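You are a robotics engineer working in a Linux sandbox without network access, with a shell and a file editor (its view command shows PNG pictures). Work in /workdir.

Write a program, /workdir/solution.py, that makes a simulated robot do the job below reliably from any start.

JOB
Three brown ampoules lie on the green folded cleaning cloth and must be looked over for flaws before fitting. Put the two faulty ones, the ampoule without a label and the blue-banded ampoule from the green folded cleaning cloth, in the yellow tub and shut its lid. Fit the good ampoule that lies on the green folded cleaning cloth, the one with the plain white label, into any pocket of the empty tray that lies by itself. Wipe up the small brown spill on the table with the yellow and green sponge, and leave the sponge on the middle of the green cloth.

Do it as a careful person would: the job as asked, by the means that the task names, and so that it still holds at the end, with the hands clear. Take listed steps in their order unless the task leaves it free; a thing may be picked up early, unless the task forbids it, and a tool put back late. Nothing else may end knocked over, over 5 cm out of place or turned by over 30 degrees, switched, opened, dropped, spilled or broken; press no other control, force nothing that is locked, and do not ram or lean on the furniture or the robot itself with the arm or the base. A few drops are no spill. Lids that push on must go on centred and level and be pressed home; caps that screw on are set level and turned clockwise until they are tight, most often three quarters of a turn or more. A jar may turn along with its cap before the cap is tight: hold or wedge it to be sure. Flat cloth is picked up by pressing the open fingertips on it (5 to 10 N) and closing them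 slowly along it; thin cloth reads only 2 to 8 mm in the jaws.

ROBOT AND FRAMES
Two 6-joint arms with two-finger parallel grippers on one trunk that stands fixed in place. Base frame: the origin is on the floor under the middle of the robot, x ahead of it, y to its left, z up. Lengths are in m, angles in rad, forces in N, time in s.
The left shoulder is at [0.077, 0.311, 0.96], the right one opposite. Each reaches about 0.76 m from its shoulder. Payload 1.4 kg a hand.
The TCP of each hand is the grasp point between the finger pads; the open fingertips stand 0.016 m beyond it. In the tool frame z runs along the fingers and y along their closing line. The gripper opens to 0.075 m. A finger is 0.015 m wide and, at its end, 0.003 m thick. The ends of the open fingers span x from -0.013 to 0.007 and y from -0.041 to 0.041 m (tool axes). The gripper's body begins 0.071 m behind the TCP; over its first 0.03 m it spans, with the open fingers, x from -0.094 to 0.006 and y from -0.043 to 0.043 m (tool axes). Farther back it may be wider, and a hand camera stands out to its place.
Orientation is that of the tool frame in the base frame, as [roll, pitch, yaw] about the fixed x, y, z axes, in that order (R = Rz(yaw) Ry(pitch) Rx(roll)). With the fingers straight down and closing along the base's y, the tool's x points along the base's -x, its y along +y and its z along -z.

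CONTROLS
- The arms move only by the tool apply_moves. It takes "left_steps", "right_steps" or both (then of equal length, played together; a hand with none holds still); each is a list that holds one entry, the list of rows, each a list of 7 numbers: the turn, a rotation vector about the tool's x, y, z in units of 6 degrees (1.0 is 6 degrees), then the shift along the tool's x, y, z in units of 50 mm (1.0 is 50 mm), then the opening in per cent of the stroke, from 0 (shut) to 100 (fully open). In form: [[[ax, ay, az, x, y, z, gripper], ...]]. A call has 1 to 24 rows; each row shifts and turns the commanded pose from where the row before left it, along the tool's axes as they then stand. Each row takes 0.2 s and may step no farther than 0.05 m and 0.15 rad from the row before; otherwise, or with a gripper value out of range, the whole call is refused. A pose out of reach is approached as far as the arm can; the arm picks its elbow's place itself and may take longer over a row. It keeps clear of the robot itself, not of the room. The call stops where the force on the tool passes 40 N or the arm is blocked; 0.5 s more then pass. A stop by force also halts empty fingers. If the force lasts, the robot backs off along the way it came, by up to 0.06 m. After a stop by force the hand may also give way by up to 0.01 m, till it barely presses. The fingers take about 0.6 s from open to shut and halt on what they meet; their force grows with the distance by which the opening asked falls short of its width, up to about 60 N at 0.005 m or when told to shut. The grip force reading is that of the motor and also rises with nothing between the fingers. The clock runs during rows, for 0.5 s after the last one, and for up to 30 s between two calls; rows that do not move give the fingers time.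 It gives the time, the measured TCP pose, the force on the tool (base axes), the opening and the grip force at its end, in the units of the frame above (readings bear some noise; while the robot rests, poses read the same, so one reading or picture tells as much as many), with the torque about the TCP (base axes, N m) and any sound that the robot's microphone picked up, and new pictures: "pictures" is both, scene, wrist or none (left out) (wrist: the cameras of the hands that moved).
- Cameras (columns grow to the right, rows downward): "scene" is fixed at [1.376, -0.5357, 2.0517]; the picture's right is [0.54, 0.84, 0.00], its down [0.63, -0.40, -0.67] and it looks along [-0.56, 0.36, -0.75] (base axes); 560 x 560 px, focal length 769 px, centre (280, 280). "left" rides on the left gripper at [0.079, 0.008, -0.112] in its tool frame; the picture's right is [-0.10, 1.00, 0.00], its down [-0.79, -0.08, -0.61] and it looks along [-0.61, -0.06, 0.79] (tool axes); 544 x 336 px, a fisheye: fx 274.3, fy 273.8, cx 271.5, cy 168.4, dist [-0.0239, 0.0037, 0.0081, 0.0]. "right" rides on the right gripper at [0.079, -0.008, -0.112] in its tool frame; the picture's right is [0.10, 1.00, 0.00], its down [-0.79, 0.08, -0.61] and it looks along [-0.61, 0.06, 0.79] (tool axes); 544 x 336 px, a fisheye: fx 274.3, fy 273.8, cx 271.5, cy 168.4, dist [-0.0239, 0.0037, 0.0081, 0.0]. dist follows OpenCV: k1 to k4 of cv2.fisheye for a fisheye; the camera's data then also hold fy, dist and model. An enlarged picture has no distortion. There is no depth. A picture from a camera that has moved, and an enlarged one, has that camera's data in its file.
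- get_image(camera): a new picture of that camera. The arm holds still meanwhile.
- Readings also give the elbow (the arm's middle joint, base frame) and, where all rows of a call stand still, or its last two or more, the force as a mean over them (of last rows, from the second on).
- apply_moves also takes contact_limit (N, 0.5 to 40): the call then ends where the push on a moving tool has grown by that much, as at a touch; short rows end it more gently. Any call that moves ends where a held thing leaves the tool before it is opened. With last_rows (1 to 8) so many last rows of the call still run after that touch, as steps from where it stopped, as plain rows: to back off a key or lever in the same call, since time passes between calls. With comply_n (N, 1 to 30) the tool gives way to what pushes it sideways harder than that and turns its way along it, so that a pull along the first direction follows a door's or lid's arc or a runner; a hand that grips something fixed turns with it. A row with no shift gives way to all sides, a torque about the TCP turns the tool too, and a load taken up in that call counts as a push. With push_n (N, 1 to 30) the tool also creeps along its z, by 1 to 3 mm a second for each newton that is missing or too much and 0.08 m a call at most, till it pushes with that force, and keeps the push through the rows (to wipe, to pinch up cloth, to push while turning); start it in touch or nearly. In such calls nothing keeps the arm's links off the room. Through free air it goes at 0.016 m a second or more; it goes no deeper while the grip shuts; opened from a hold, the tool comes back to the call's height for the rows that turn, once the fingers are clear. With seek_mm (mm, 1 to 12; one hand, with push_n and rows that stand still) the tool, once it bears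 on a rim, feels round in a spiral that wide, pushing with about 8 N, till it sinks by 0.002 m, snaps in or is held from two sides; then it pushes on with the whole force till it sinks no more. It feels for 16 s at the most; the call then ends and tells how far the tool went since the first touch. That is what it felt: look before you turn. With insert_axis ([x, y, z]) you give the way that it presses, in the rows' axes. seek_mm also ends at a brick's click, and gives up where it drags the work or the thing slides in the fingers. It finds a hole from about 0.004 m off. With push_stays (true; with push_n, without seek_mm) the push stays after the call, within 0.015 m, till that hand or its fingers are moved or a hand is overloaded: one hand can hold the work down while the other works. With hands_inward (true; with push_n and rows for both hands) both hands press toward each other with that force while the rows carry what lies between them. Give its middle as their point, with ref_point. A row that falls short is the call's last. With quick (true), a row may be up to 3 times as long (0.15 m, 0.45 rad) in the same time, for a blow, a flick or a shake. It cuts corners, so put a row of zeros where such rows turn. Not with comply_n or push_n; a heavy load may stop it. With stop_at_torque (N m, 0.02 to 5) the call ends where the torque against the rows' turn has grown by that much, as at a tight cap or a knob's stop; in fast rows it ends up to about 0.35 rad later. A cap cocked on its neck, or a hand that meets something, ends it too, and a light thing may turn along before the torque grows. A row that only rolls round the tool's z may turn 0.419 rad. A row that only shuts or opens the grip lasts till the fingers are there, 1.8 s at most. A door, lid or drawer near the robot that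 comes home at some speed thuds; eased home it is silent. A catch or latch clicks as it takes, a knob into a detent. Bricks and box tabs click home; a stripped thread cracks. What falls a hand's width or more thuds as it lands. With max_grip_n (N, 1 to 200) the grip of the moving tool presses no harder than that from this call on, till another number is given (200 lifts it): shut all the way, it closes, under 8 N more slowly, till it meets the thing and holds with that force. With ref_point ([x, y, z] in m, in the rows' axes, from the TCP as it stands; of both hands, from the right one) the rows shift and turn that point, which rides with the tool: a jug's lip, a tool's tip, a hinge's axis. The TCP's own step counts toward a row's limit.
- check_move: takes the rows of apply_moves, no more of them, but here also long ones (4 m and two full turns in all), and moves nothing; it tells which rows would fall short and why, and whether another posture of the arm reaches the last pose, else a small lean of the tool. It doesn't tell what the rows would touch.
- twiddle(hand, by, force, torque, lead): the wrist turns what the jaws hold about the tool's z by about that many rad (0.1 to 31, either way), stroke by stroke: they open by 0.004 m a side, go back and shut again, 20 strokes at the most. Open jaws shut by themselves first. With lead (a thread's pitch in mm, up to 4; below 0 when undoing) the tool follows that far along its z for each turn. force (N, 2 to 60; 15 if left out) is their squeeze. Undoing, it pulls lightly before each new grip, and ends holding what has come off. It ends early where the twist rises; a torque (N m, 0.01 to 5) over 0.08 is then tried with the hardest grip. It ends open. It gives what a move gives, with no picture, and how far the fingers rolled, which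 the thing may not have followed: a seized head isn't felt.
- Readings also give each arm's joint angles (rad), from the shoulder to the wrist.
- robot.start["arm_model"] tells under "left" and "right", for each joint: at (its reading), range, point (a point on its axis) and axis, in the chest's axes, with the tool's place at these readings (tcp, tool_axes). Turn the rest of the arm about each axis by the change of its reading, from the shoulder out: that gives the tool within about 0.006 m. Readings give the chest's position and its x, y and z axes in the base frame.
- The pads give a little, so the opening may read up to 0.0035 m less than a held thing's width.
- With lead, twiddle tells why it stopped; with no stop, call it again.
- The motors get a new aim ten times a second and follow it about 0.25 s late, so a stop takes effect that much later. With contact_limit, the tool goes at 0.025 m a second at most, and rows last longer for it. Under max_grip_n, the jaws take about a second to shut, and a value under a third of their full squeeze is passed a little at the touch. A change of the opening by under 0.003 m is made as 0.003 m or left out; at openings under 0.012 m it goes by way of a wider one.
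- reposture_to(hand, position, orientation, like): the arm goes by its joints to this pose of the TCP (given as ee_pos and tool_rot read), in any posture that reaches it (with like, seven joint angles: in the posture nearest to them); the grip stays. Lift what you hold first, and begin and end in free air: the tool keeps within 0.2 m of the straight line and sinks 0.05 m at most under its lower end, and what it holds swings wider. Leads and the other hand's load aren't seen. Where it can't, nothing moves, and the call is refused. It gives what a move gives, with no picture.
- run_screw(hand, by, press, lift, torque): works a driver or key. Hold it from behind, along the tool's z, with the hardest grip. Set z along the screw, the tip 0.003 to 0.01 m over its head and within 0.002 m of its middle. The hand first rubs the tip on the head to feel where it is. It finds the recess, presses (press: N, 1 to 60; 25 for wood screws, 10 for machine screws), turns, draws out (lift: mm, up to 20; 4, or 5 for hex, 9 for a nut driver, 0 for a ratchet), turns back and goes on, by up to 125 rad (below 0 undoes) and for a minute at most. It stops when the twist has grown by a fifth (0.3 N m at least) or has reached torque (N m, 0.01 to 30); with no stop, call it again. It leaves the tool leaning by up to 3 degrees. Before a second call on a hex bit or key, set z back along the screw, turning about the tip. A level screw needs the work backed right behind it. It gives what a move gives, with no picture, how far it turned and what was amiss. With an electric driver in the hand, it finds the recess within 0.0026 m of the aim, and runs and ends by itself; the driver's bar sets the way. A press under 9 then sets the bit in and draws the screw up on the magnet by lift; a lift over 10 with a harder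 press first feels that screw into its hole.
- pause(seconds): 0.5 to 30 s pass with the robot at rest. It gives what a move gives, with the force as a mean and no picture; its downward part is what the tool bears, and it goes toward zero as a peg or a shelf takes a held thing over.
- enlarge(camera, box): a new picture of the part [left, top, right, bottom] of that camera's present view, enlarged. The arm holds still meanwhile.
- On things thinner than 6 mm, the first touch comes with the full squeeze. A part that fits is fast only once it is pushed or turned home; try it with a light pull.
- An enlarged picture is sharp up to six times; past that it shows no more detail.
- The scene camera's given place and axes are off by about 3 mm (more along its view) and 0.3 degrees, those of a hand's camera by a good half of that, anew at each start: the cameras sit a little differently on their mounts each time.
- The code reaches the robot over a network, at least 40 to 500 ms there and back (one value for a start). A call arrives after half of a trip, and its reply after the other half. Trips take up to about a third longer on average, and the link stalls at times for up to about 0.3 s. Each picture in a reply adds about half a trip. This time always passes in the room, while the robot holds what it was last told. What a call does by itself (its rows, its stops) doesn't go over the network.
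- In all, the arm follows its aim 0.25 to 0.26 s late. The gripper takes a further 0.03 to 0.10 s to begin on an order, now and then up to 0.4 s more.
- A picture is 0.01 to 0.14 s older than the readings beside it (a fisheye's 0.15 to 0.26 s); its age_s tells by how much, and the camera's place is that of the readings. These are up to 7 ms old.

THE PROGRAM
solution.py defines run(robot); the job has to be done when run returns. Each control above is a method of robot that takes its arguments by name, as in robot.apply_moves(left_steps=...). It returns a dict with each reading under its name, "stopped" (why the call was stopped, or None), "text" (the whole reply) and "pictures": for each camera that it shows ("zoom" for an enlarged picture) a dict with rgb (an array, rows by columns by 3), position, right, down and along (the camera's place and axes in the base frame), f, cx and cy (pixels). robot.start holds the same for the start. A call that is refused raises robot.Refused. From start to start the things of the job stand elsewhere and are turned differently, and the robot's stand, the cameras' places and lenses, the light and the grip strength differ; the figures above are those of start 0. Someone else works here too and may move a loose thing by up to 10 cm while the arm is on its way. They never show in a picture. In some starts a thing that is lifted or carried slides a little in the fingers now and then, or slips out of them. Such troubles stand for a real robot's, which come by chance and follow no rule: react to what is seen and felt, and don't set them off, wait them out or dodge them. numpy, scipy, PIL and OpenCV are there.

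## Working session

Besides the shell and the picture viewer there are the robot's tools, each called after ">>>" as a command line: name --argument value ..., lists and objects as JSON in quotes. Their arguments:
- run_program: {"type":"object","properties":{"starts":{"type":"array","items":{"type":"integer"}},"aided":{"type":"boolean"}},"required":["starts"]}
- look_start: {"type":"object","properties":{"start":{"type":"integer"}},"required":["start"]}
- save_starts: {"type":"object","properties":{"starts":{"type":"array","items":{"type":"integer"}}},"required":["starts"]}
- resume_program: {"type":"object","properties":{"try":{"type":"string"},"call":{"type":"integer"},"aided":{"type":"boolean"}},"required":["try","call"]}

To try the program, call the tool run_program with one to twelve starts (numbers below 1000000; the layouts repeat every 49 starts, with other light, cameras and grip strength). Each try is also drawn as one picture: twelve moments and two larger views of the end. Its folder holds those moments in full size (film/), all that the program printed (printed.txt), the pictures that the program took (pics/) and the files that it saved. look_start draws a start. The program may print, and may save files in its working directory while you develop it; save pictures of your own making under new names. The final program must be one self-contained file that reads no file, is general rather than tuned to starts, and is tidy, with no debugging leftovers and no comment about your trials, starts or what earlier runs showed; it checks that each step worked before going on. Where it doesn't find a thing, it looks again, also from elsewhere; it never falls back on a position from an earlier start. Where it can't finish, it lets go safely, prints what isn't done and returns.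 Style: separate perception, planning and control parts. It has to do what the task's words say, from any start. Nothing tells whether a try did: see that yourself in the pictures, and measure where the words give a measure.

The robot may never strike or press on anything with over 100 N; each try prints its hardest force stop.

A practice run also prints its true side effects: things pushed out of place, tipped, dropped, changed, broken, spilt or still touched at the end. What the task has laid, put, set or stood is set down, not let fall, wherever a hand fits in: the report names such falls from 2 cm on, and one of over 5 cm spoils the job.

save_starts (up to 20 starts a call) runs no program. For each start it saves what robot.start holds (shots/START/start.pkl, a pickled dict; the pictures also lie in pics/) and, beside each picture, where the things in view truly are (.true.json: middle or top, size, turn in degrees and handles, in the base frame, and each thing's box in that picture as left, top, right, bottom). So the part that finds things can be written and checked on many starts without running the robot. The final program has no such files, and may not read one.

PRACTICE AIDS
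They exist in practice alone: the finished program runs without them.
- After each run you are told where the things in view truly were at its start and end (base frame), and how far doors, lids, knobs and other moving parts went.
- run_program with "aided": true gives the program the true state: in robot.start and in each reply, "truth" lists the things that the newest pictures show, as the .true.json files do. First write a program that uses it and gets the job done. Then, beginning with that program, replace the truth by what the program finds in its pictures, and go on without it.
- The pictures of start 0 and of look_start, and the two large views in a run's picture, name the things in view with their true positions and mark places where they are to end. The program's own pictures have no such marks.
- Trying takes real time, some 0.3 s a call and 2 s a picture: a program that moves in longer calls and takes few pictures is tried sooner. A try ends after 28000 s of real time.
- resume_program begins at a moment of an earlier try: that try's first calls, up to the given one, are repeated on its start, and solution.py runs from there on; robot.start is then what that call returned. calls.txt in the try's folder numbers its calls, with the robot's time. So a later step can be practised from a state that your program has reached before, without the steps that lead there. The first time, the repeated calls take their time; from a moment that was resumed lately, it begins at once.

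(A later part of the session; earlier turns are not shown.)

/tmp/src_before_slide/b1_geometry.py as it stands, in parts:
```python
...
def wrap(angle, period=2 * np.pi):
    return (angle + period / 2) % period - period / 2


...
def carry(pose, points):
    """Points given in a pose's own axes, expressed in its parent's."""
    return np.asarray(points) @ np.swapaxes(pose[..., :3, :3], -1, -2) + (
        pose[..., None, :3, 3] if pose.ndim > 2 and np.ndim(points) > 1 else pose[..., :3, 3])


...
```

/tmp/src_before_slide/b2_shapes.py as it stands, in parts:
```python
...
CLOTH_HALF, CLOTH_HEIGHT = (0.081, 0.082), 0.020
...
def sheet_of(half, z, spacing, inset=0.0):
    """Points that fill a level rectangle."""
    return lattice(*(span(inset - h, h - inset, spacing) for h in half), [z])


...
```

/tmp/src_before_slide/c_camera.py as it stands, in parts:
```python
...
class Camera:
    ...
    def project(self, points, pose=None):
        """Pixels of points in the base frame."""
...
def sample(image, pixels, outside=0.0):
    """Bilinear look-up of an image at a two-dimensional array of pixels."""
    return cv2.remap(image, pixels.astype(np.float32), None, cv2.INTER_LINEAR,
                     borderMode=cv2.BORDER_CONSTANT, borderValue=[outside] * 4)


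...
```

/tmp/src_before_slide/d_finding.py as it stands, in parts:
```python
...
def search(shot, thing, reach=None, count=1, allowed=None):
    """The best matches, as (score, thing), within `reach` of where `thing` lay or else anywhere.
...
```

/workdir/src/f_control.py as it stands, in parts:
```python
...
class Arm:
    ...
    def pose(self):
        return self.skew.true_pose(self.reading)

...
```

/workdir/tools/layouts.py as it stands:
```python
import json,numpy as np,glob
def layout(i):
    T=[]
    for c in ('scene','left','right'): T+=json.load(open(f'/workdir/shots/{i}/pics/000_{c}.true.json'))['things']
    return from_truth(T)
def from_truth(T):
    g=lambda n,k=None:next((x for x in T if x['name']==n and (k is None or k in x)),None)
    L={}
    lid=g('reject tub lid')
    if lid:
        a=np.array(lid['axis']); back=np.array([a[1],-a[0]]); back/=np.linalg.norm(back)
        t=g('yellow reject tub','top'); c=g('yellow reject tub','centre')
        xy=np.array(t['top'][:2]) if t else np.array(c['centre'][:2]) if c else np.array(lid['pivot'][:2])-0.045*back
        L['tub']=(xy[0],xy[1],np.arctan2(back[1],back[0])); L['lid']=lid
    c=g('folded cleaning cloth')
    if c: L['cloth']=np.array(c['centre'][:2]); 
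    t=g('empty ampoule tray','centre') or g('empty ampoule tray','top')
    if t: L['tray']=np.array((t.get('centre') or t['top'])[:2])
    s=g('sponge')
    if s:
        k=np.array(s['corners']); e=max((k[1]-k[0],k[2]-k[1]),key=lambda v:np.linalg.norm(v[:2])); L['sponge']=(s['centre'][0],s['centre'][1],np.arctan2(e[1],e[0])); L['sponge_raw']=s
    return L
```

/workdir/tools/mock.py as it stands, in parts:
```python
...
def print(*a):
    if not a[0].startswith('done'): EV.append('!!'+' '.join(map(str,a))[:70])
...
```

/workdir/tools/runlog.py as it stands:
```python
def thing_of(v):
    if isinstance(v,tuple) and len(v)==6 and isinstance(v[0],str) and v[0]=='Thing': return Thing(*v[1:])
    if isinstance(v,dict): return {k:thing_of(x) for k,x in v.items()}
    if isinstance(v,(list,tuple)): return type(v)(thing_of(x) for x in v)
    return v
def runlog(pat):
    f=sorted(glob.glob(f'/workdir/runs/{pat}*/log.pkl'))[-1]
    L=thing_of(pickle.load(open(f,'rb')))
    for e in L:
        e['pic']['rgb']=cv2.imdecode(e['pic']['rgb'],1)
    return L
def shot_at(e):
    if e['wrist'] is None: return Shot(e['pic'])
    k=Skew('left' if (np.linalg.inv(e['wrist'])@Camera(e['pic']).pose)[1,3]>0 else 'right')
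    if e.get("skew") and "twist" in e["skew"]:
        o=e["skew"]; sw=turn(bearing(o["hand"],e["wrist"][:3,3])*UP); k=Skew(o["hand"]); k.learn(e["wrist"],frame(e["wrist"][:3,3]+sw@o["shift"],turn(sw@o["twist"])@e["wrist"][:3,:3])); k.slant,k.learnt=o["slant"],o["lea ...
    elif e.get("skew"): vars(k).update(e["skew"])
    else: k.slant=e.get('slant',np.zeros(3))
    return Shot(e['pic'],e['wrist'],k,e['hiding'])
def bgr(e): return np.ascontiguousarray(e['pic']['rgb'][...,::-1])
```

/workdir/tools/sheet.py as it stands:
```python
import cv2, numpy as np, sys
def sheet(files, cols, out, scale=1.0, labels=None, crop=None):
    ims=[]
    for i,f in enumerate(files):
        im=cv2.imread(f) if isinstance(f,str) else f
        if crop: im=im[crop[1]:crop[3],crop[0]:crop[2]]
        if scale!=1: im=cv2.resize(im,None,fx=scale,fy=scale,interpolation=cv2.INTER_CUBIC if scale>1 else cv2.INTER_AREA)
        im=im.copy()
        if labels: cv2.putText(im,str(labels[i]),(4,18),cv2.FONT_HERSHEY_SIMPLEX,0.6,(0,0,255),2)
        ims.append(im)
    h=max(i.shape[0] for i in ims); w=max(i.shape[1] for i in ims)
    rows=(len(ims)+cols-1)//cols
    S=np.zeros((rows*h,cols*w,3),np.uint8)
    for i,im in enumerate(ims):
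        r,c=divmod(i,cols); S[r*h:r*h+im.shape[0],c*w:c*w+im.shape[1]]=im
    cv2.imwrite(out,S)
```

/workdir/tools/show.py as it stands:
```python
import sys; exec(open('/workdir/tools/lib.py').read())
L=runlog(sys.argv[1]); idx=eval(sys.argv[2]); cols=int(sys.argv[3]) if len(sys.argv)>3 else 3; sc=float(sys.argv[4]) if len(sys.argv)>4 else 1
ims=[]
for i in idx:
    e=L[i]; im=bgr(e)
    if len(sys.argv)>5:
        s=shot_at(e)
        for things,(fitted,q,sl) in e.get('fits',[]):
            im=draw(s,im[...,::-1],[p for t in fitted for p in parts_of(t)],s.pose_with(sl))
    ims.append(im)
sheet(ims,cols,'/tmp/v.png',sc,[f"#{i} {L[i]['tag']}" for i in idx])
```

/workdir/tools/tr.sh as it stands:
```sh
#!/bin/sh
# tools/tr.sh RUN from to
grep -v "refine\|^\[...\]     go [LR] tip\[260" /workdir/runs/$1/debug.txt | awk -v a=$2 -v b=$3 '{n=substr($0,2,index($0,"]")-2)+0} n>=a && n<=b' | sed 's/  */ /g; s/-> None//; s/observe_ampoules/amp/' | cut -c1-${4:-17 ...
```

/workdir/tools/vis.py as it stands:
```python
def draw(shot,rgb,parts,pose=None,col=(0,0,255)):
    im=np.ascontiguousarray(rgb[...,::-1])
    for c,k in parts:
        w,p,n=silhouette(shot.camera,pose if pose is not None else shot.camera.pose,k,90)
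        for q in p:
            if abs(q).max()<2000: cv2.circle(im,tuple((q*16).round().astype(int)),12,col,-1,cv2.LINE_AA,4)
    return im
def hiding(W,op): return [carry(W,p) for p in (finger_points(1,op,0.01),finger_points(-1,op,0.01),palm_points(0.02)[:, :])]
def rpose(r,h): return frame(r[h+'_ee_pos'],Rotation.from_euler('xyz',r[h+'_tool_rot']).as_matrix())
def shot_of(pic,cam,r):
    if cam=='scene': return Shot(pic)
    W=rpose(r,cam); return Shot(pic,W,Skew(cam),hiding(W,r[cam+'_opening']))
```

View /tmp/v.png

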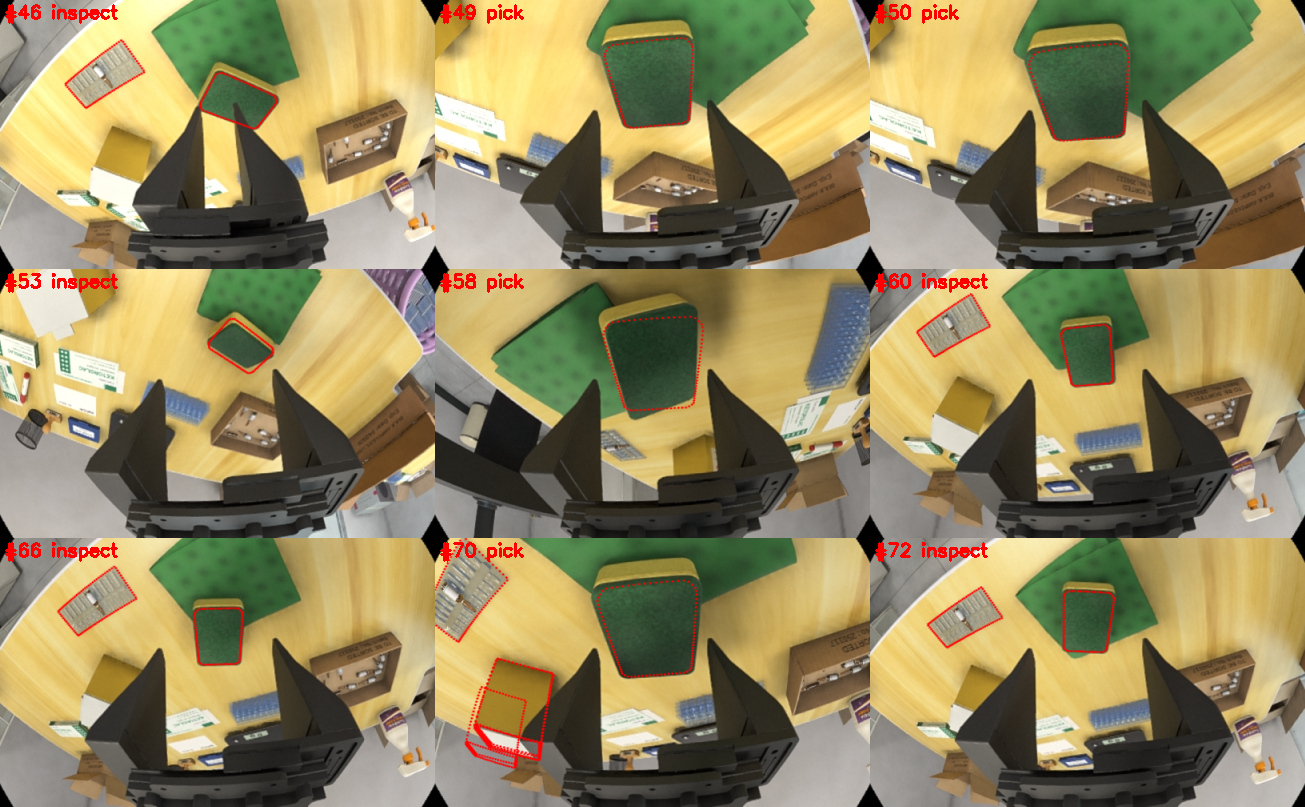

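```bash
cd /workdir && cat > /tmp/clothstat.py <<'EOF'
exec(open('/workdir/tools/lib.py').read())
import os
out=[]
for d in sorted(glob.glob('/workdir/runs/041*'))+sorted(glob.glob('/workdir/runs/037*')):
    name=os.path.basename(d); L=runlog(name); n=int(name.split('start')[1]); true=layout(n%49)['cloth']
    for i,e in enumerate(L):
        if e['wrist'] is None or not e['skew']['learnt']: continue
        for u in e.get('uses',[]):
            if u[0]=='sight' and 'cloth' in u[1][1]:
                s=shot_at(e); g=u[1][1]['cloth']
                sc,t=search(s,g,0.12)[0]
                cor=carry(t.pose,sheet_of(CLOTH_HALF,CLOTH_HEIGHT,0.005,0.0))
                px=s.camera.project(cor); vis=(sample(s.clear,px[None])>0.5).mean()
                out.append((name,i,e['tag'],sc,vis,np.linalg.norm(t.position[:2]-true)*1000,np.degrees(wrap(t.yaw,np.pi/2)),np.linalg.norm(s.camera.pose[:3,3]-t.position)))
pickle.dump(out,open('/tmp/cl.pkl','wb'))
EOF
python3 /tmp/clothstat.py; python3 - <<'EOF'
import pickle,numpy as np
o=pickle.load(open('/tmp/cl.pkl','rb'))
a=np.array([r[3:] for r in o if '147029' not in r[0]])
for lo,hi in ((0,.6),(.6,.7),(.7,.8),(.8,.85),(.85,.9),(.9,1.1)):
    m=(a[:,0]>=lo)&(a[:,0]<hi)
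    if m.any(): print('score',lo,hi,m.sum(),'err med %.0f p90 %.0f max %.0f'%(np.median(a[m,2]),np.percentile(a[m,2],90),a[m,2].max()))
for lo,hi in ((0,.6),(.6,.7),(.7,.8),(.8,.9),(.9,.97),(.97,1.1)):
    m=(a[:,1]>=lo)&(a[:,1]<hi)&(a[:,0]>.6)
    if m.any(): print('vis',lo,hi,m.sum(),'err med %.0f p90 %.0f max %.0f'%(np.median(a[m,2]),np.percentile(a[m,2],90),a[m,2].max()))
for r in o:
    if r[3]>.6 and (r[5]>16 and '147029' not in r[0] or '147029' in r[0] and r[1]>44): print(r[0],r[1],r[2],np.round(r[3:],2))
import collections
print(collections.Counter((r[2],round(r[3],1)) for r in o).most_common(30))
EOF
```

```text
score 0 0.6 2 err med 13 p90 21 max 23
score 0.6 0.7 25 err med 11 p90 19 max 30
score 0.7 0.8 99 err med 8 p90 25 max 40
score 0.8 0.85 25 err med 11 p90 20 max 25
score 0.85 0.9 4 err med 18 p90 21 max 22
vis 0.7 0.8 4 err med 9 p90 19 max 20
vis 0.8 0.9 69 err med 8 p90 25 max 40
vis 0.9 0.97 75 err med 9 p90 20 max 31
vis 0.97 1.1 5 err med 22 p90 24 max 25
041_start102006 24 pick [ 0.75  0.87 17.85  0.    0.27]
041_start102006 35 inspect [ 0.78  0.91 16.93  0.    0.32]
041_start108722 26 pick [ 0.76  0.89 17.93  0.    0.27]
041_start115438 26 pick [ 0.73  0.86 24.48  0.    0.27]
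041_start122153 35 inspect [ 0.74  0.93 26.91  0.    0.31]
041_start128867 24 pick [ 0.76  0.88 25.35  0.    0.27]
041_start135582 18 inspect [ 0.88  0.98 21.5   0.    0.39]
041_start135582 19 inspect [ 0.89  0.99 19.17  0.    0.39]
041_start135582 24 pick [ 0.73  0.88 22.78  0.    0.27]
041_start147000 26 pick [ 0.74  0.88 24.89  0.    0.27]
041_start147011 17 inspect [ 0.85  0.97 24.09  0.    0.38]
041_start147011 18 inspect [ 0.86  0.98 16.55  0.    0.38]
041_start147011 19 inspect [ 0.85  0.97 16.21  0.    0.38]
041_start147011 21 inspect [ 0.84  0.95 17.88  0.    0.37]
041_start147011 26 pick [ 0.75  0.89 35.82  0.    0.27]
041_start147018 24 pick [ 0.65  0.87 30.04  0.    0.26]
041_start147018 44 pick [ 0.65  0.82 30.17  0.    0.26]
041_start147018 61 inspect [ 0.8   0.93 17.7   0.    0.32]
041_start147028 20 find_ampoule [ 0.65  0.8  20.37  0.    0.23]
041_start147028 35 inspect [ 0.77  0.91 19.91  0.    0.31]
041_start147029 46 inspect [ 0.7   0.91 33.11  0.    0.31]
041_start147029 48 inspect [ 0.62  0.91 33.57 -7.5   0.31]
041_start147029 51 inspect [ 0.63  0.74 49.22  7.5   0.3 ]
041_start147029 57 pick [ 0.71  0.88 48.94  7.5   0.25]
041_start147029 58 pick [  0.66   0.9   51.56 -30.     0.22]
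041_start147029 60 inspect [ 0.69  0.88 48.67  7.5   0.31]
041_start147029 61 inspect [ 0.66  0.83 41.04  7.5   0.3 ]
041_start147029 62 inspect [ 0.66  0.83 41.    7.5   0.3 ]
041_start147029 66 inspect [ 0.69  0.87 35.96  7.5   0.31]
041_start147029 72 inspect [ 0.87  0.98 38.    7.5   0.32]
041_start95292 35 pick [ 0.74  0.88 39.23  0.    0.26]
041_start95292 48 inspect [ 0.79  0.91 25.41  0.    0.32]
037_start14703 26 pick [ 0.84  0.98 24.69  0.    0.28]
037_start21417 20 find_ampoule [ 0.72  0.83 18.64  0.    0.24]
037_start21417 24 pick [ 0.81  0.9  21.06  0.    0.28]
037_start21417 35 inspect [ 0.75  0.92 30.5   0.    0.31]
037_start28133 26 pick [ 0.73  0.87 35.    0.    0.27]
037_start28133 39 inspect [ 0.77  0.91 16.24  0.    0.32]
037_start34847 13 find_ampoule [ 0.67  0.85 16.11  0.    0.24]
037_start34847 20 find_ampoule [ 0.65  0.8  17.09  0.    0.24]
037_start34847 43 inspect [ 0.81  0.93 18.12  0.    0.32]
037_start41566 26 pick [ 0.77  0.88 25.54  0.    0.27]
037_start48281 24 pick [ 0.76  0.91 23.83  0.    0.26]
037_start54995 26 pick [ 0.8   0.92 17.06  0.    0.29]
037_start54995 41 inspect [ 0.79  0.94 16.47  0.    0.31]
037_start61711 24 pick [ 0.78  0.92 23.66  0.    0.27]
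037_start68432 26 pick [ 0.75  0.9  26.39  0.    0.27]
037_start68432 59 inspect [ 0.77  0.91 20.81  0.    0.31]
037_start81863 26 pick [ 0.81  0.91 17.43  0.    0.28]
037_start88578 26 pick [ 0.74  0.87 39.54  0.    0.27]
[(('find_ampoule', np.float64(0.7)), 66), (('inspect', np.float64(0.8)), 51), (('pick', np.float64(0.8)), 16), (('pick', np.float64(0.7)), 11), (('inspect', np.float64(0.6)), 8), (('inspect', np.float64(0.7)), 8), (('inspect', np.float64(0.9)), 5), (('find_ampoule', np.float64(0.8)), 4), (('pick', np.float64(0.6)), 3), (('find_ampoule', np.float64(0.6)), 2), (('inspect', np.float64(0.5)), 2)]
```

```bash
cd /workdir && grep -n "PRINT" runs/041_start95292/debug.txt | head -5; tools/tr.sh 041_start95292 76 200 150 | grep -v "go [LR]" | grep -v "grip" | awk '/shut_lid/{f=1} f{print} /done: shut/{exit}'
```

```text
54:[ 20] PRINT done: find the things
94:[ 56] PRINT done: put the ampoule without a label in the tub
119:[ 83] PRINT done: put the blue-banded ampoule in the tub
212:[150] PRINT   trouble: the lid did not shut
278:[192] PRINT done: shut the tub's lid
[ 83] > shut_lid 
[ 83] > inspect R tub
[ 88] sight #19 -> {tub[626, -72, 720] y-39 lid118} 
[ 88] > push_lid R Plan(1.8) 1.05 0.009
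[ 94] > inspect R tub
[ 97] sight #20 -> {tub[630, -70, 720] y-37 lid117} 
[ 97] > push_lid R Plan(1.8) 1.05 0.009
[103] > inspect R tub
[106] sight #21 -> {tub[630, -69, 720] y-38 lid121} 
[106] > push_lid R Plan(2.0) 1.05 0.009
[112] > inspect R tub
[115] sight #22 -> {tub[630, -70, 720] y-38 lid117} 
[115] > push_lid R Plan(1.8) 1.05 0.009
[122] > inspect R tub
[125] sight #23 -> {tub[630, -70, 720] y-37 lid117} 
[125] > push_lid R Plan(1.9) 1.05 0.009
[131] > inspect R tub
[134] sight #24 -> {tub[631, -69, 720] y-37 lid122} 
[134] > push_lid R Plan(2.2) 1.05 0.009
[141] > inspect R tub
[144] sight #25 -> {tub[630, -70, 720] y-37 lid122} 
[144] > push_lid R Plan(2.2) 1.05 0.009
[150] PRINT trouble: the lid did not shut
[150] > recover 
[152] > shut_lid 
[152] > inspect R tub
[155] sight #26 -> {tub[630, -70, 720] y-38 lid118} 
[155] > push_lid R Plan(1.9) 1.05 0.009
[161] > inspect R tub
[164] sight #27 -> {tub[630, -69, 720] y-37 lid120} 
[164] > push_lid R Plan(2.0) 1.05 0.009
[171] > inspect R tub
[174] sight #28 -> {tub[631, -69, 720] y-38 lid121} 
[174] > push_lid R Plan(2.0) 1.05 0.009
[181] > inspect R tub
[184] sight #29 -> {tub[630, -69, 720] y-38 lid59} 
[184] > push_lid R Plan(1.8) 0 0.009
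[188] ! ['heard: click']
[189] > inspect R tub
[192] sight #30 -> {tub[628, -72, 720] y-38 lid-0} 
[192] PRINT done: shut the tub's lid
```

```bash
cd /workdir && cat src/e_planning.py
```

```text
# =============================================================================
# Planning: reach, clearance and routes
# =============================================================================

JAWS = {"ampoule": 0.032, "sponge": STROKE}        # opening for the approach
TUB_JAWS, DRAG_JAWS, NARROW_JAWS = 0.019, 0.02, 0.021
HOVER = 0.055
EASY_TILT, MOST_TILT = 30, 42                      # of the fingers in a grasp, in degrees
ROOMY = 0.032                                      # clearance kept on the way between places
HEEL = 0.0239                                      # from an ampoule's middle to the edge of its foot
HEEL_ENTRY = -0.0218                               # where along a pocket that edge goes in
WIPE_PATH = np.array([[0, 1.8], [0, -1], [1, -1], [1, 1], [-1, 1], [-1, -1], [0, -1], [0, 1], [0, -1], [0, 1],
                      [0, 0]]) * [0.014, 0.034]    # about the spill's middle; it starts on dry wood


@dataclass(frozen=True)
class Plan:
    """Key poses of an action. `held` is the pose, in the tool's axes, that a grasped thing will have."""
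    cost: float = np.inf
    poses: np.ndarray = None
    held: np.ndarray = None

    def __bool__(self):
        return bool(np.isfinite(self.cost))


def cost_of(plan):
    return plan.cost


def boxes_of(thing):
    """A thing as boxes: (pose, half sizes)."""
    def box(half, low, high, x=0.0, y=0.0, parent=np.eye(4)):
        return thing.pose @ parent @ frame([x, y, (low + high) / 2]), np.array([*half, (high - low) / 2])

    if thing.kind == "tub":
        (x, y), wall, lid = TUB_HALF, TUB_WALL / 2, lid_frame(thing.lid)
        return ([box((wall, y), 0, TUB_HEIGHT, x=side * (x - wall)) for side in (1, -1)]
                + [box((x, wall), 0, TUB_HEIGHT, y=side * (y - wall)) for side in (1, -1)]
                + [box((length / 2, half_width), 0, LID_THICKNESS, x=length / 2, parent=lid)
                   for length, half_width in ((LID_LENGTH, LID_HALF_WIDTH), (TAB_LENGTH, TAB_HALF_WIDTH))])
    sizes = {"cloth": (CLOTH_HALF, 0, CLOTH_HEIGHT), "sponge": (SPONGE_HALF, 0, SPONGE_HEIGHT),
             "tray": (TRAY_HALF, 0, TRAY_HEIGHT), "ampoule": ((0.025, AMPOULE_RADIUS), -AMPOULE_RADIUS, AMPOULE_RADIUS)}
    return [box(*sizes[thing.kind])] if thing.kind in sizes else []


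def box_gap(points, pose, half):
    """Signed distances of points from a box."""
    axes, middle = pose[:3, :3].astype(points.dtype), pose[:3, 3] @ pose[:3, :3]
    x, y, z = (np.abs(points @ axes[:, k] - float(middle[k])) - float(half[k]) for k in range(3))
    outside = np.sqrt(np.maximum(x, 0) ** 2 + np.maximum(y, 0) ** 2 + np.maximum(z, 0) ** 2)
    return outside + np.minimum(np.maximum(np.maximum(x, y), z), 0)


def skin_of(kind):
    """Points on a thing that can be carried, in its own axes."""
    if kind == "sponge":
        return np.vstack([rim_of(SPONGE_HALF, z, 0.015) for z in (0, SPONGE_HEIGHT)])
    return revolved([(-0.025, 0.005), (-0.012, 0.005), (0.0, 0.005), (0.012, 0.003), (0.025, 0.002)], 4)


def hull_of(opening, kind=None, held=None):
    """The hand and its load as rows of x, y, z (tool axes), radius, and 1 for the parts that do the touching."""
    def balls(points, radius, front=0):
        points = np.asarray(points, float)
        doubt = 0.05 * np.linalg.norm(points - TIP_IN_TOOL, axis=1) * (1 - front)     # the tilt is never exact
        return np.column_stack([points, radius + doubt, np.full(len(points), front)])

    rows = [balls(finger_points(side, opening, 0.01), 0.0, 1) for side in (1, -1)]
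    rows += [balls(palm_points(0.025), 0.002), balls(lattice([-0.044], [0], [-0.11, -0.14, -0.166]), 0.031),
             balls(lattice([-0.086], [-0.02, 0.02], [-0.098]), 0.014),
             balls(lattice(span(-0.01, 0.06, 0.018), [0], [-0.117]), 0.014),
             balls([HOUSING_IN_TOOL], HOUSING_RADIUS - 0.003)]
    if kind:
        rows.append(balls(carry(held, skin_of(kind)), 0.0, 1))
    return np.vstack(rows)


class Planner:
    """Plans for one arm, among the things as they are known."""

    BEAM = frame([0.035, 0.0, 0.807]), np.array([0.12, 0.44, 0.022])       # the arms stand on it
    FURNITURE = [("table", frame([0.72, 0.0, TABLE_Z - 0.1]), np.array([0.48, 1.0, 0.1])), ("beam", *BEAM),
                 ("shoulders", frame([0.03, 0.0, 0.9]), np.array([0.08, 0.35, 0.08]))]
    CLUTTER = 0.012         # extra height above the table for all but the fingers and their load

    def __init__(self, skew, things):
        self.hand, self.skew, self.things = skew.hand, skew, things
        self.boxes = self.FURNITURE + [(name, *box) for name, thing in things.items() for box in boxes_of(thing)]

    def without(self, name):
        return Planner(self.skew, {key: thing for key, thing in self.things.items() if key != name})

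    def strain(self, poses):
        """A cost for nearing the joints' limits; infinite out of reach."""
        margin = joint_margin(self.skew.joints(poses))
        return np.where(margin < 0, np.inf, 12 * np.maximum(0.3 - margin, 0) ** 2)

    def gaps(self, points):
        """For each box, its name and the points' signed distances from it."""
        points = points.astype(np.float32)
        return ((name, box_gap(points, pose, half)) for name, pose, half in self.boxes)

    def clearance(self, poses, hull, touching=()):
        """The arm's least distance from anything; fingers and load may meet what `touching` names."""
        flat = poses.reshape(-1, 4, 4)
        elbow, knuckle, across, _ = arm_links(self.hand, solve_arm(self.hand, flat))
        arm = np.stack([knuckle, 0.7 * knuckle + 0.3 * elbow, carry(flat, WRIST_IN_TOOL) - 0.055 * across], axis=1)
        radius, front = np.append(hull[:, 3], [0.05, 0.045, 0.045]), np.append(hull[:, 4], [0, 0, 0])
        housing = carry(self.skew.reading(flat), HOUSING_IN_TOOL)      # the robot shuns its beam by its own readings
        least = box_gap(housing, *self.BEAM) - HOUSING_RADIUS
        for name, gap in self.gaps(np.concatenate([carry(flat, hull[:, :3]), arm], axis=1)):
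            allowance = radius + self.CLUTTER * (1 - front) * (name == "table") - front * (name in touching)
            least = np.minimum(least, (gap - allowance.astype(np.float32)).min(axis=1))
        return least.reshape(poses.shape[:-2])

    def cheapest(self, poses, costs, hull, wanted, touching=(), least=0.004):
        """Of candidates (each a row of key poses), the index and the full cost of the best."""
        costs = costs + self.strain(poses).max(axis=1)
        chosen, best = 0, np.inf
        for batch in np.array_split(np.argsort(costs), len(costs) // 40 + 1):
            if costs[batch[0]] >= best:
                break
            gap = self.clearance(poses[batch], hull, touching).min(axis=1)
            total = costs[batch] + np.where(gap < least, np.inf, 4 * np.maximum(1 - gap / wanted, 0) ** 2)
            if total.min() < best:
                chosen, best = batch[total.argmin()], total.min()
        return chosen, best

    def best_of(self, poses, *demands, **options):
        chosen, cost = self.cheapest(poses, *demands, **options)
        return Plan(cost, poses[chosen])

    def sweep(self, start, goal, step):
        """Poses from start (left out) to goal with every joint turning evenly."""
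        first, last = self.skew.joints(start), self.skew.joints(goal)
        distance, angle = gap_between(start, goal)
        count = int(np.ceil(max(1.15 * distance / step, angle / 0.11, np.abs(last - first).max() / 0.13, 1)))
        joints = first + np.arange(1, count + 1)[:, None] / count * (last - first)
        return self.skew.true_pose(arm_links(self.hand, joints)[3])

    def ways_out(self, pose):
        """A pose, and the poses within reach that lie higher, back along the fingers or closer to the robot."""
        inward = -heading(bearing(self.hand, pose[:3, 3]) + np.array([0, 0.9, -0.9]))
        backs = np.vstack([np.outer([0, -0.035, -0.08], pose[:3, 2]), 0.05 * inward, 0.11 * inward])
        shifts = np.concatenate([backs + rise * UP for rise in (0, 0.025, 0.055, 0.1, 0.15, 0.2)])[1:]
        ways = frame(pose[:3, 3] + shifts, pose[:3, :3])
        return np.concatenate([[pose], ways[np.isfinite(self.strain(ways))]])

    def route(self, start, goal, hull, step):
        """The shortest way that draws out, swings over and goes in with room to spare; None if there is none."""
        ends = np.array([start, goal])
        end_gaps = self.clearance(ends, hull)

        def lack_along(first, path):
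            """By how much a path comes closer to things than it should; infinite where it may touch them."""
            dense = np.concatenate([path, (path + np.concatenate([[first], path[:-1]])) / 2])
            away = np.linalg.norm(tip_of(dense)[:, None] - tip_of(ends), axis=-1)
            gap = self.clearance(dense, hull)
            lack = np.max(np.minimum(ROOMY, (end_gaps + 0.25 * away).min(axis=1)) - gap)
            return lack if gap.min() > min(0.004, end_gaps.min() - 0.002) else np.inf

        outs, overs = ways = self.ways_out(start), self.ways_out(goal)
        leg_lack = cache(lambda end, way: way and lack_along(ends[end], line_between(ends[end], ways[end][way], step)))
        out_length, in_length = (np.linalg.norm(tip_of(way) - tip_of(way[0]), axis=1) for way in ways)
        lengths = np.linalg.norm(tip_of(outs)[:, None] - tip_of(overs), axis=-1)
        lengths += 1.2 * (out_length[:, None] + in_length)
        best, least_lack = None, 0.7 * ROOMY
        for out, over in zip(*np.unravel_index(np.argsort(lengths, axis=None), lengths.shape)):
            lack = max(leg_lack(0, out), leg_lack(1, over))
            if lack < least_lack - 0.001:
                swing = self.sweep(outs[out], overs[over], step)
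                lack = max(lack, lack_along(outs[out], swing))
            if lack < least_lack - 0.001:
                best, least_lack = np.concatenate([line_between(start, outs[out], step)[:None if out else 0], swing,
                                                   line_between(overs[over], goal, step)[:None if over else 0]]), lack
                if lack < 0.002:
                    break
        return best


# =============================================================================
# Planning: the poses for each action
# =============================================================================

def raised(poses, *heights):
    """For each pose, a row of key poses at these heights above it."""
    return np.stack([shifted(poses, np.multiply.outer(height, UP)) for height in heights], axis=-3)


def plan_view(planner, point, distance, hull, target=None, yaw=None, aside=False):
    """A pose from which the hand's camera looks down on a point, past the fingers and past other things.

    With `aside` the point appears beside a bulky load.
    """
    ahead = bearing(planner.hand, point)
    turns, tilts, scales, sides = lattice(np.radians(np.arange(-90, 91, 15)), np.radians(np.arange(-5, 56, 6)),
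                                          [1, 1.25], [-0.6, 0.6] if aside else [0]).T
    lens, aim = np.array([0.079, 0, -0.112]), unit(np.array([-0.42, 0, 0.91]) + sides[:, None] * [0, 1, 0])
    rotations = tool_rotation(ahead + turns, tilts)
    poses = frame(point - np.einsum("nij,nj->ni", rotations, lens + distance * scales[:, None] * aim), rotations)
    sight = point + np.linspace(0.1, 0.8, 12)[:, None, None] * (carry(poses, lens) - point)
    hidden = sum(ramp(-gap.min(axis=0), -0.035, 0) for name, gap in planner.gaps(sight) if name == "tub" != target)
    costs = 2 * np.abs(tilts - 0.1) + np.abs(wrap(ahead + turns - (ahead if yaw is None else yaw))) + scales + hidden
    return planner.best_of(poses[:, None], costs, hull, 0.045, least=0.02)


def grasp_choices(name, thing, most_tilt):
    """Ways to grip a thing: rows of key poses, the thing's pose in the hand once the jaws have aligned it, and costs.

    The key poses are the hover, above the entry, the entry and the grasp. The sponge all but fills the jaws and a
    finger that lands on its edge flips it, so its entry lies behind its end wherever there is room to slide in.
    """
    tilts = span(0 if name == "plain" else 6, most_tilt, 6)
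    if thing.kind == "ampoule":
        leans, alongs = [-8, 0, 8], [-0.003 if name == "plain" else -0.009]
        if thing.ground == "table":         # one that has fallen may lie in a corner
            leans, alongs = leans + [-16, 16], alongs + [-0.016]
        flip, twist, tilt, lean, along, slide = lattice([0, 180], span(-30, 30, 10), tilts, leans, alongs, [0]).T
        height, costs = -0.0037, np.abs(tilt - 8) / 25 + (twist / 18) ** 2 + (lean / 8) ** 2 + 2 * (along != alongs[0])
        costs += (np.maximum(tilt - 18, 0) / 12) ** 2                  # the camera's view of it gets too flat
    else:
        leans, alongs = span(-8, 8, 4), span(-0.02, 0.02, 0.01)
        flip, twist, tilt, lean, along, slide = lattice([0, 180], span(-12, 12, 6), tilts, leans, alongs, [0, 1]).T
        height = 0.007 + 0.0003 * np.abs(lean)
        costs = np.abs(tilt - 18) / 30 + (twist / 9) ** 2 + (lean / 7) ** 2 + (along / 0.018) ** 2 + 4 * (1 - slide)
    flip, twist, tilt, lean = np.radians([flip, twist, tilt, lean])
    points = carry(thing.pose, np.stack(np.broadcast_arrays(along, 0.0, height), axis=-1))
    aligned = tool_pose(points, tool_rotation(thing.yaw + flip, tilt))
    grasps = tool_pose(points, tool_rotation(thing.yaw + flip + twist, tilt, lean))
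    hovers = shifted(grasps, HOVER * (0.5 * UP - 0.6 * grasps[:, :3, 2]))
    entries = shifted(grasps, -(slide * (0.068 + along * np.cos(flip)))[:, None] * heading(thing.yaw + flip))
    keys = np.stack([hovers, shifted(entries, 0.036 * UP), entries, grasps], axis=1)
    return keys, np.linalg.inv(aligned) @ thing.pose, costs


def approach_for(things, name):
    """The opening in which to approach a thing, and a shift of the hand away from what lies right beside it."""
    thing = things[name]
    if thing.kind != "ampoule":
        return JAWS[thing.kind], np.zeros(3)
    fingertips = carry(thing.pose, lattice([-0.006], [0.012, -0.012], [-0.003]))
    boxes = [box for other in things.keys() - {name, thing.ground} for box in boxes_of(things[other])]
    room = np.min([box_gap(fingertips, *box) for box in boxes], axis=0)
    aside = np.clip(np.minimum(room, 0.005) @ [1, -1], -0.005, 0.005) * (thing.ground == "table")
    return NARROW_JAWS if room.min() < 0.022 else JAWS["ampoule"], aside * thing.pose[:3, 1]


def any_purpose(planner, held):
    return 0.0


def plan_grasp(planner, name, purpose, most_tilt=MOST_TILT):
    """The grasp that is best together with what follows; `purpose(planner, held)` is the cost of that."""
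    thing = planner.things[name]
    keys, helds, costs = grasp_choices(name, thing, most_tilt)
    jaws, aside = approach_for(planner.things, name)
    keys, hull = shifted(keys, aside), hull_of(jaws)
    touching = ("table", "cloth", name, *LABELS) + ("tray",) * (name in LABELS) + ("tub",) * (thing.ground == "plastic")
    later = planner.without(name)
    floor = costs + planner.strain(keys).max(axis=1)
    rough = np.column_stack([helds[:, 0, 0] / 0.02, helds[:, 2, 0] / 0.02, helds[:, 0, 3] / 0.006]).round()
    groups = np.unique(rough, axis=0, return_inverse=True)[1].ravel()
    best = Plan()
    for group in sorted(set(groups), key=lambda g: floor[groups == g].min()):
        members = np.flatnonzero(groups == group)
        if floor[members].min() >= best.cost - 0.2:
            break
        chosen, cost = planner.cheapest(keys[members], costs[members], hull, 0.015, touching)
        if cost < best.cost:
            held = helds[members[chosen]]
            best = min(best, Plan(cost + purpose(later, held), keys[members[chosen]], held), key=cost_of)
    return best


def plan_drag(planner):
    """Poses above the sponge, with the fingertips on its top, and where they have drawn it toward the arm."""
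    sponge, best = planner.things["sponge"], Plan()
    ahead = bearing(planner.hand, sponge.position)
    for way, swing, tilt in np.radians(lattice(span(-45, 45, 15), [-30, 0, 30], span(15, 55, 10))):
        outward = heading(ahead + way)                  # pressed nearer than this, the sponge rolls over
        on = tool_pose(sponge.position + SPONGE_HEIGHT * UP + 0.017 * outward, tool_rotation(ahead + swing, tilt))
        poses = np.array([[shifted(on, 0.04 * UP), *(shifted(on, -pull * outward) for pull in (0, length / 2, length))]
                          for length in (0.09, 0.06)])
        hull = hull_of(DRAG_JAWS, "sponge", np.linalg.inv(on) @ sponge.pose)
        costs = abs(way) + abs(swing) + tilt + np.array([0, 0.6])
        best = min(best, planner.without("sponge").best_of(poses, costs, hull, 0.02, ("table",)), key=cost_of)
    return best


def plan_tub_release(planner, held):
    """Poses above the tub and as deep inside it as the hand fits with its ampoule."""
    tub, hull = planner.things["tub"], hull_of(TUB_JAWS, "ampoule", held)
    turns, tilts, leans, depths = lattice(np.radians(span(-75, 75, 15)), np.radians(span(0, 80, 10)),
                                          np.radians([-20, 0, 20]), span(-0.015, 0.069, 0.012)).T
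    rotations = tool_rotation(bearing(planner.hand, tub.position) + turns - tub.yaw, tilts, leans)
    points = (hull[:, :3] - TIP_IN_TOOL) @ np.swapaxes(rotations, 1, 2)
    inside = (points[..., 2] - depths[:, None] < 0.008) & (hull[:, 4] > 0)
    inside[:, -len(skin_of("ampoule")):] = True
    room = np.subtract(TUB_HALF, TUB_WALL)
    low = -room - np.where(inside[..., None], points[..., :2], np.inf).min(axis=1)
    high = room - np.where(inside[..., None], points[..., :2], -np.inf).max(axis=1)
    spare, middle = (high - low) / 2, (high + low) / 2
    toward = unit((SHOULDER_AXIS[planner.hand] - tub.position) @ tub.pose[:3, :2])
    places = np.concatenate([middle, middle + np.maximum(spare - 0.012, 0) * np.clip(2 * toward, -1, 1)])
    lowest = points[:, hull[:, 4] > 0, 2].min(axis=1)
    fall = TUB_HEIGHT - depths + lowest - TUB_WALL
    costs = np.abs(leans) + 0.3 * np.abs(turns) + np.maximum(fall - 0.02, 0) / 0.025
    costs[(spare.min(axis=1) < 0.008) | (fall < 0.01)] = np.inf
    rotations, depths, lowest = (np.concatenate([values] * 2) for values in (rotations, depths, lowest))
    poses = tub.pose @ tool_pose(np.column_stack([places, TUB_HEIGHT - depths]), rotations)
    rise = np.maximum(depths - lowest + 0.022, 0)
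    return planner.best_of(raised(poses, rise, rise / 2, 0 * rise), np.append(costs, costs + 0.3), hull, 0.014)


def plan_lid_push(planner, goal):
    """Shut fingertips that come in behind the lid and lead it round its hinge to the angle `goal`."""
    tub, hull = planner.things["tub"], hull_of(0.0)
    yaws, tilts, leans = np.radians(lattice(span(-100, 100, 12.5), span(0, 80, 10), span(-60, 60, 20))).T
    rotations = tool_rotation(bearing(planner.hand, tub.position) + yaws, tilts, leans)
    index, out, aside = lattice(np.arange(len(yaws)), [0.054, 0.068], [-0.034, -0.017, 0, 0.017, 0.034]).T
    index, fingers = index.astype(int), hull[hull[:, 4] > 0, :3] - TIP_IN_TOOL

    def pushing(angle, chosen, gap=0.0):
        """Poses that just touch the lid at an angle, and how far the touch is from being square."""
        lid = tub.pose @ lid_frame(angle)
        x, y, z = np.moveaxis(fingers @ np.swapaxes(rotations[index[chosen]], 1, 2) @ lid[:3, :3], -1, 0)
        along, across = x + out[chosen, None], np.abs(y + aside[chosen, None])
        on_lid = (along < TAB_LENGTH) & (across < LID_HALF_WIDTH + 0.004)
        on_lid &= (along < LID_LENGTH + 0.004) | (across < TAB_HALF_WIDTH + 0.008)
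        lead = np.where(on_lid, -z, 0)
        tips = np.column_stack([out[chosen], aside[chosen], LID_THICKNESS + lead.max(axis=1) + gap])
        return tool_pose(carry(lid, tips), rotations[index[chosen]]), (lead / (np.hypot(x, y) + 0.012)).max(axis=1)

    usable = np.flatnonzero(np.isfinite(planner.strain(
        tool_pose(carry(tub.pose @ lid_frame(tub.lid), np.column_stack([out, aside, 0 * out])), rotations[index]))))
    if not len(usable):
        return Plan()
    behind = pushing(tub.lid, usable, 0.018)[0]
    arc, slips = zip(*(pushing(angle, usable) for angle in np.linspace(tub.lid, goal, 4)))
    poses = np.stack([shifted(behind, -0.045 * behind[:, :3, 2]), behind, *arc], axis=1)
    costs = 6 * np.max(slips, axis=0) ** 2 + (aside[usable] / 0.04) ** 2 + (0.068 - out[usable]) / 0.03
    costs += (0.4 * np.abs(yaws) + 0.5 * np.abs(leans) + (1.5 if goal == 0 else 0.3) * tilts)[index[usable]]
    swung = Planner(planner.skew, {**planner.things, "tub": replace(tub, lid=0.0)})
    order = np.argsort(costs + planner.strain(poses).max(axis=1))[:600]
    entry = planner.clearance(poses[order, :2], hull).min(axis=1)
    costs = costs[order] + np.where(entry < 0.008, np.inf, 4 * np.maximum(1 - entry / 0.016, 0) ** 2)
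    chosen, cost = swung.cheapest(poses[order, 2:5], costs + planner.strain(poses[order]).max(axis=1), hull, 0.015)
    best = usable[order[chosen:chosen + 1]]
    arc = [pushing(angle, best)[0][0] for angle in span(tub.lid, goal, 0.12)]
    return Plan(cost, np.array([*poses[order[chosen], :2], *arc]))


def heel_of(pose):
    """The lowest point of an ampoule that slopes down toward its foot."""
    axis = pose[:3, 0]
    return pose[:3, 3] - HEEL * axis - 0.005 * unit(UP - axis[2] * axis)


def seat_pose(tray, heel, slope):
    """An ampoule that slopes down along the pockets, with its lowest point at `heel` in the tray's axes."""
    pose = frame(np.zeros(3), turn([0, -slope, 0]))
    return tray.pose @ shifted(pose, heel - heel_of(pose))


def choose_pocket(planner, held):
    """The pocket and the ampoule's slope that the arm serves most easily, and the cost of that."""
    if held[0, 0] > 0 or (held[:3, 3] - TIP_IN_TOOL) @ held[:3, 0] > 0.012:
        return None, None, np.inf           # the foot has to stick out of the fingers, toward the camera
    pockets, slopes = lattice(POCKETS, np.radians([22, 19, 16])).T
    poses = np.array([seat_pose(planner.things["tray"], [HEEL_ENTRY - 0.002, pocket, 0.004], slope)
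                      for pocket, slope in zip(pockets, slopes)]) @ np.linalg.inv(held)
    costs = (pockets / 0.06) ** 2 + 25 * (slopes.max() - slopes)
    hull = hull_of(0.016, "ampoule", held)
    chosen, cost = planner.cheapest(raised(poses, 0.03, 0), costs, hull, 0.015, ("table", "tray"))
    return pockets[chosen], slopes[chosen], cost


def plan_wipe(planner, held):
    """A pose above the start of the sponge's way over the spill, then the corners of that way."""
    spill, turns = planner.things["spill"], np.radians(span(-105, 105, 15))
    yaws = bearing(planner.hand, spill.position) + turns + np.pi * (held[0, 0] > 0)
    way = np.array([[*WIPE_PATH[0], 0.035], *np.pad(WIPE_PATH, ((0, 0), (0, 1)))])
    middles = frame(spill.position, turn(yaws[:, None] * UP))[:, None]
    keys = np.concatenate([middles @ frame(way * [1, side, 1]) for side in (1, -1)]) @ np.linalg.inv(held)
    return planner.best_of(keys, np.tile(0.4 * np.abs(turns), 2), hull_of(0.04, "sponge", held), 0.02, ("table",))


def plan_laying(planner, kind, held, places, yaw=None):
    """Poses above and at the best of `places` (rows of x, y, z, cost), the thing turned near `yaw`."""
    index, yaws, slopes = lattice(range(len(places)), np.radians(range(0, 360, 15)), np.radians(span(-10, 10, 5))).T
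    places = np.asarray(places)[index.astype(int)]
    rotations = turn(yaws[:, None] * UP) @ turn(slopes[:, None] * [0, 1, 0])
    lift = 0.04 * np.abs(slopes) if kind == "sponge" else AMPOULE_RADIUS + 0.02 * np.abs(slopes)
    poses = frame(places[:, :3] + lift[:, None] * UP, rotations) @ np.linalg.inv(held)
    costs = places[:, 3] + 6 * np.abs(slopes) + 0.3 * np.abs(planner.skew.joints(poses)[:, 5])
    if yaw is not None:
        costs += 2 * np.abs(wrap(yaws - yaw, SYMMETRY[kind]))
    return planner.best_of(raised(poses, 0.035, 0), costs, hull_of(JAWS[kind], kind, held), 0.02, ("table", "cloth"))
```

```bash
cd /workdir && tools/tr.sh 041_start95292 0 100 150 | grep  "tub\|learn\|lid\|go R" | cut -c1-150; tools/tr.sh 041_start95292 170 190 150 | grep  "go R"; ls runs/041_start95292/film; python3 tools/show.py 041_start95292 "[19,20,28,29]" 2 1 1
```

```text
[ 1] sight #0 -> {tub[621, -89, 720] y-40 lid120} 
[ 3] go R tip[400, -53, 815] t7  [-0.6, 1.6, -0.1]
[ 5] sight #1 -> {tub[635, -111, 720] y-42 lid120, tray[446, -44, 720] y-3} 
[ 7] go R tip[261, -469, 994] t9  [-0.3, 0.1, 0.5]
[ 14] go R tip[410, -49, 815] t7  [-1.5, 0.3, -1.5]
[ 16] sight #6 -> {tub[634, -110, 720] y-41 lid118, tray[446, -43, 720] y-3} 
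[ 17] learn  left[-40. -37. 73. -43. 61. -5.]
[ 17] learn  right[ 46. -132. 216. -183. -5. -1.]
[ 17] sight #3 -> {tub[621, -89, 720] y-40 lid120} 
[ 17] > inspect R tub
[ 18] go R tip[524, -125, 921] t25  [1.8, 1.1, 1.2]
[ 20] sight #8 -> {tub[628, -74, 720] y-39 lid119} 
[ 21] go R tip[261, -457, 971] t12  [-0.2, -0.3, 1.5]
[ 44] tub_is_below L -> False 
[ 44] > inspect L tub
[ 47] sight #13 -> {spill[431, -217, 720] y0, tub[620, -97, 720] y-40 lid119} 
[ 50] tub_is_below L -> True 
[ 56] PRINT done: put the ampoule without a label in the tub
[ 79] tub_is_below L -> True 
[ 83] PRINT done: put the blue-banded ampoule in the tub
[ 83] > shut_lid 
[ 83] > inspect R tub
[ 86] go R tip[515, -133, 921] t25  [-0.0, 2.5, 0.1]
[ 88] sight #19 -> {tub[626, -72, 720] y-39 lid118} 
[ 88] > push_lid R Plan(1.8) 1.05 0.009
[ 90] go R tip[679, -193, 864] t82  [-1.0, 1.3, 0.7]
[ 94] > inspect R tub
[ 95] go R tip[530, -111, 921] t25  [-0.7, -1.0, -1.0]
[ 97] sight #20 -> {tub[630, -70, 720] y-37 lid117} 
[ 97] > push_lid R Plan(1.8) 1.05 0.009
[ 99] go R tip[684, -188, 865] t82  [-0.2, 0.7, -0.1]
[172] go R tip[534, -108, 921] t25  [-0.1, -2.3, -2.4]
[176] go R tip[687, -190, 861] t82  [2.1, 0.9, 3.9]
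[182] go R tip[535, -108, 921] t25  [0.2, -1.5, -2.1]
[186] go R tip[631, -102, 923] t44  [-0.2, -0.2, 1.5]
[190] go R tip[534, -108, 921] t25  [0.4, -0.0, 1.4]
00_0s.png
01_18s.png
02_49s.png
03_72s.png
04_98s.png
05_124s.png
06_178s.png
07_226s.png
08_286s.png
09_361s.png
10_498s.png
11_553s.png
```

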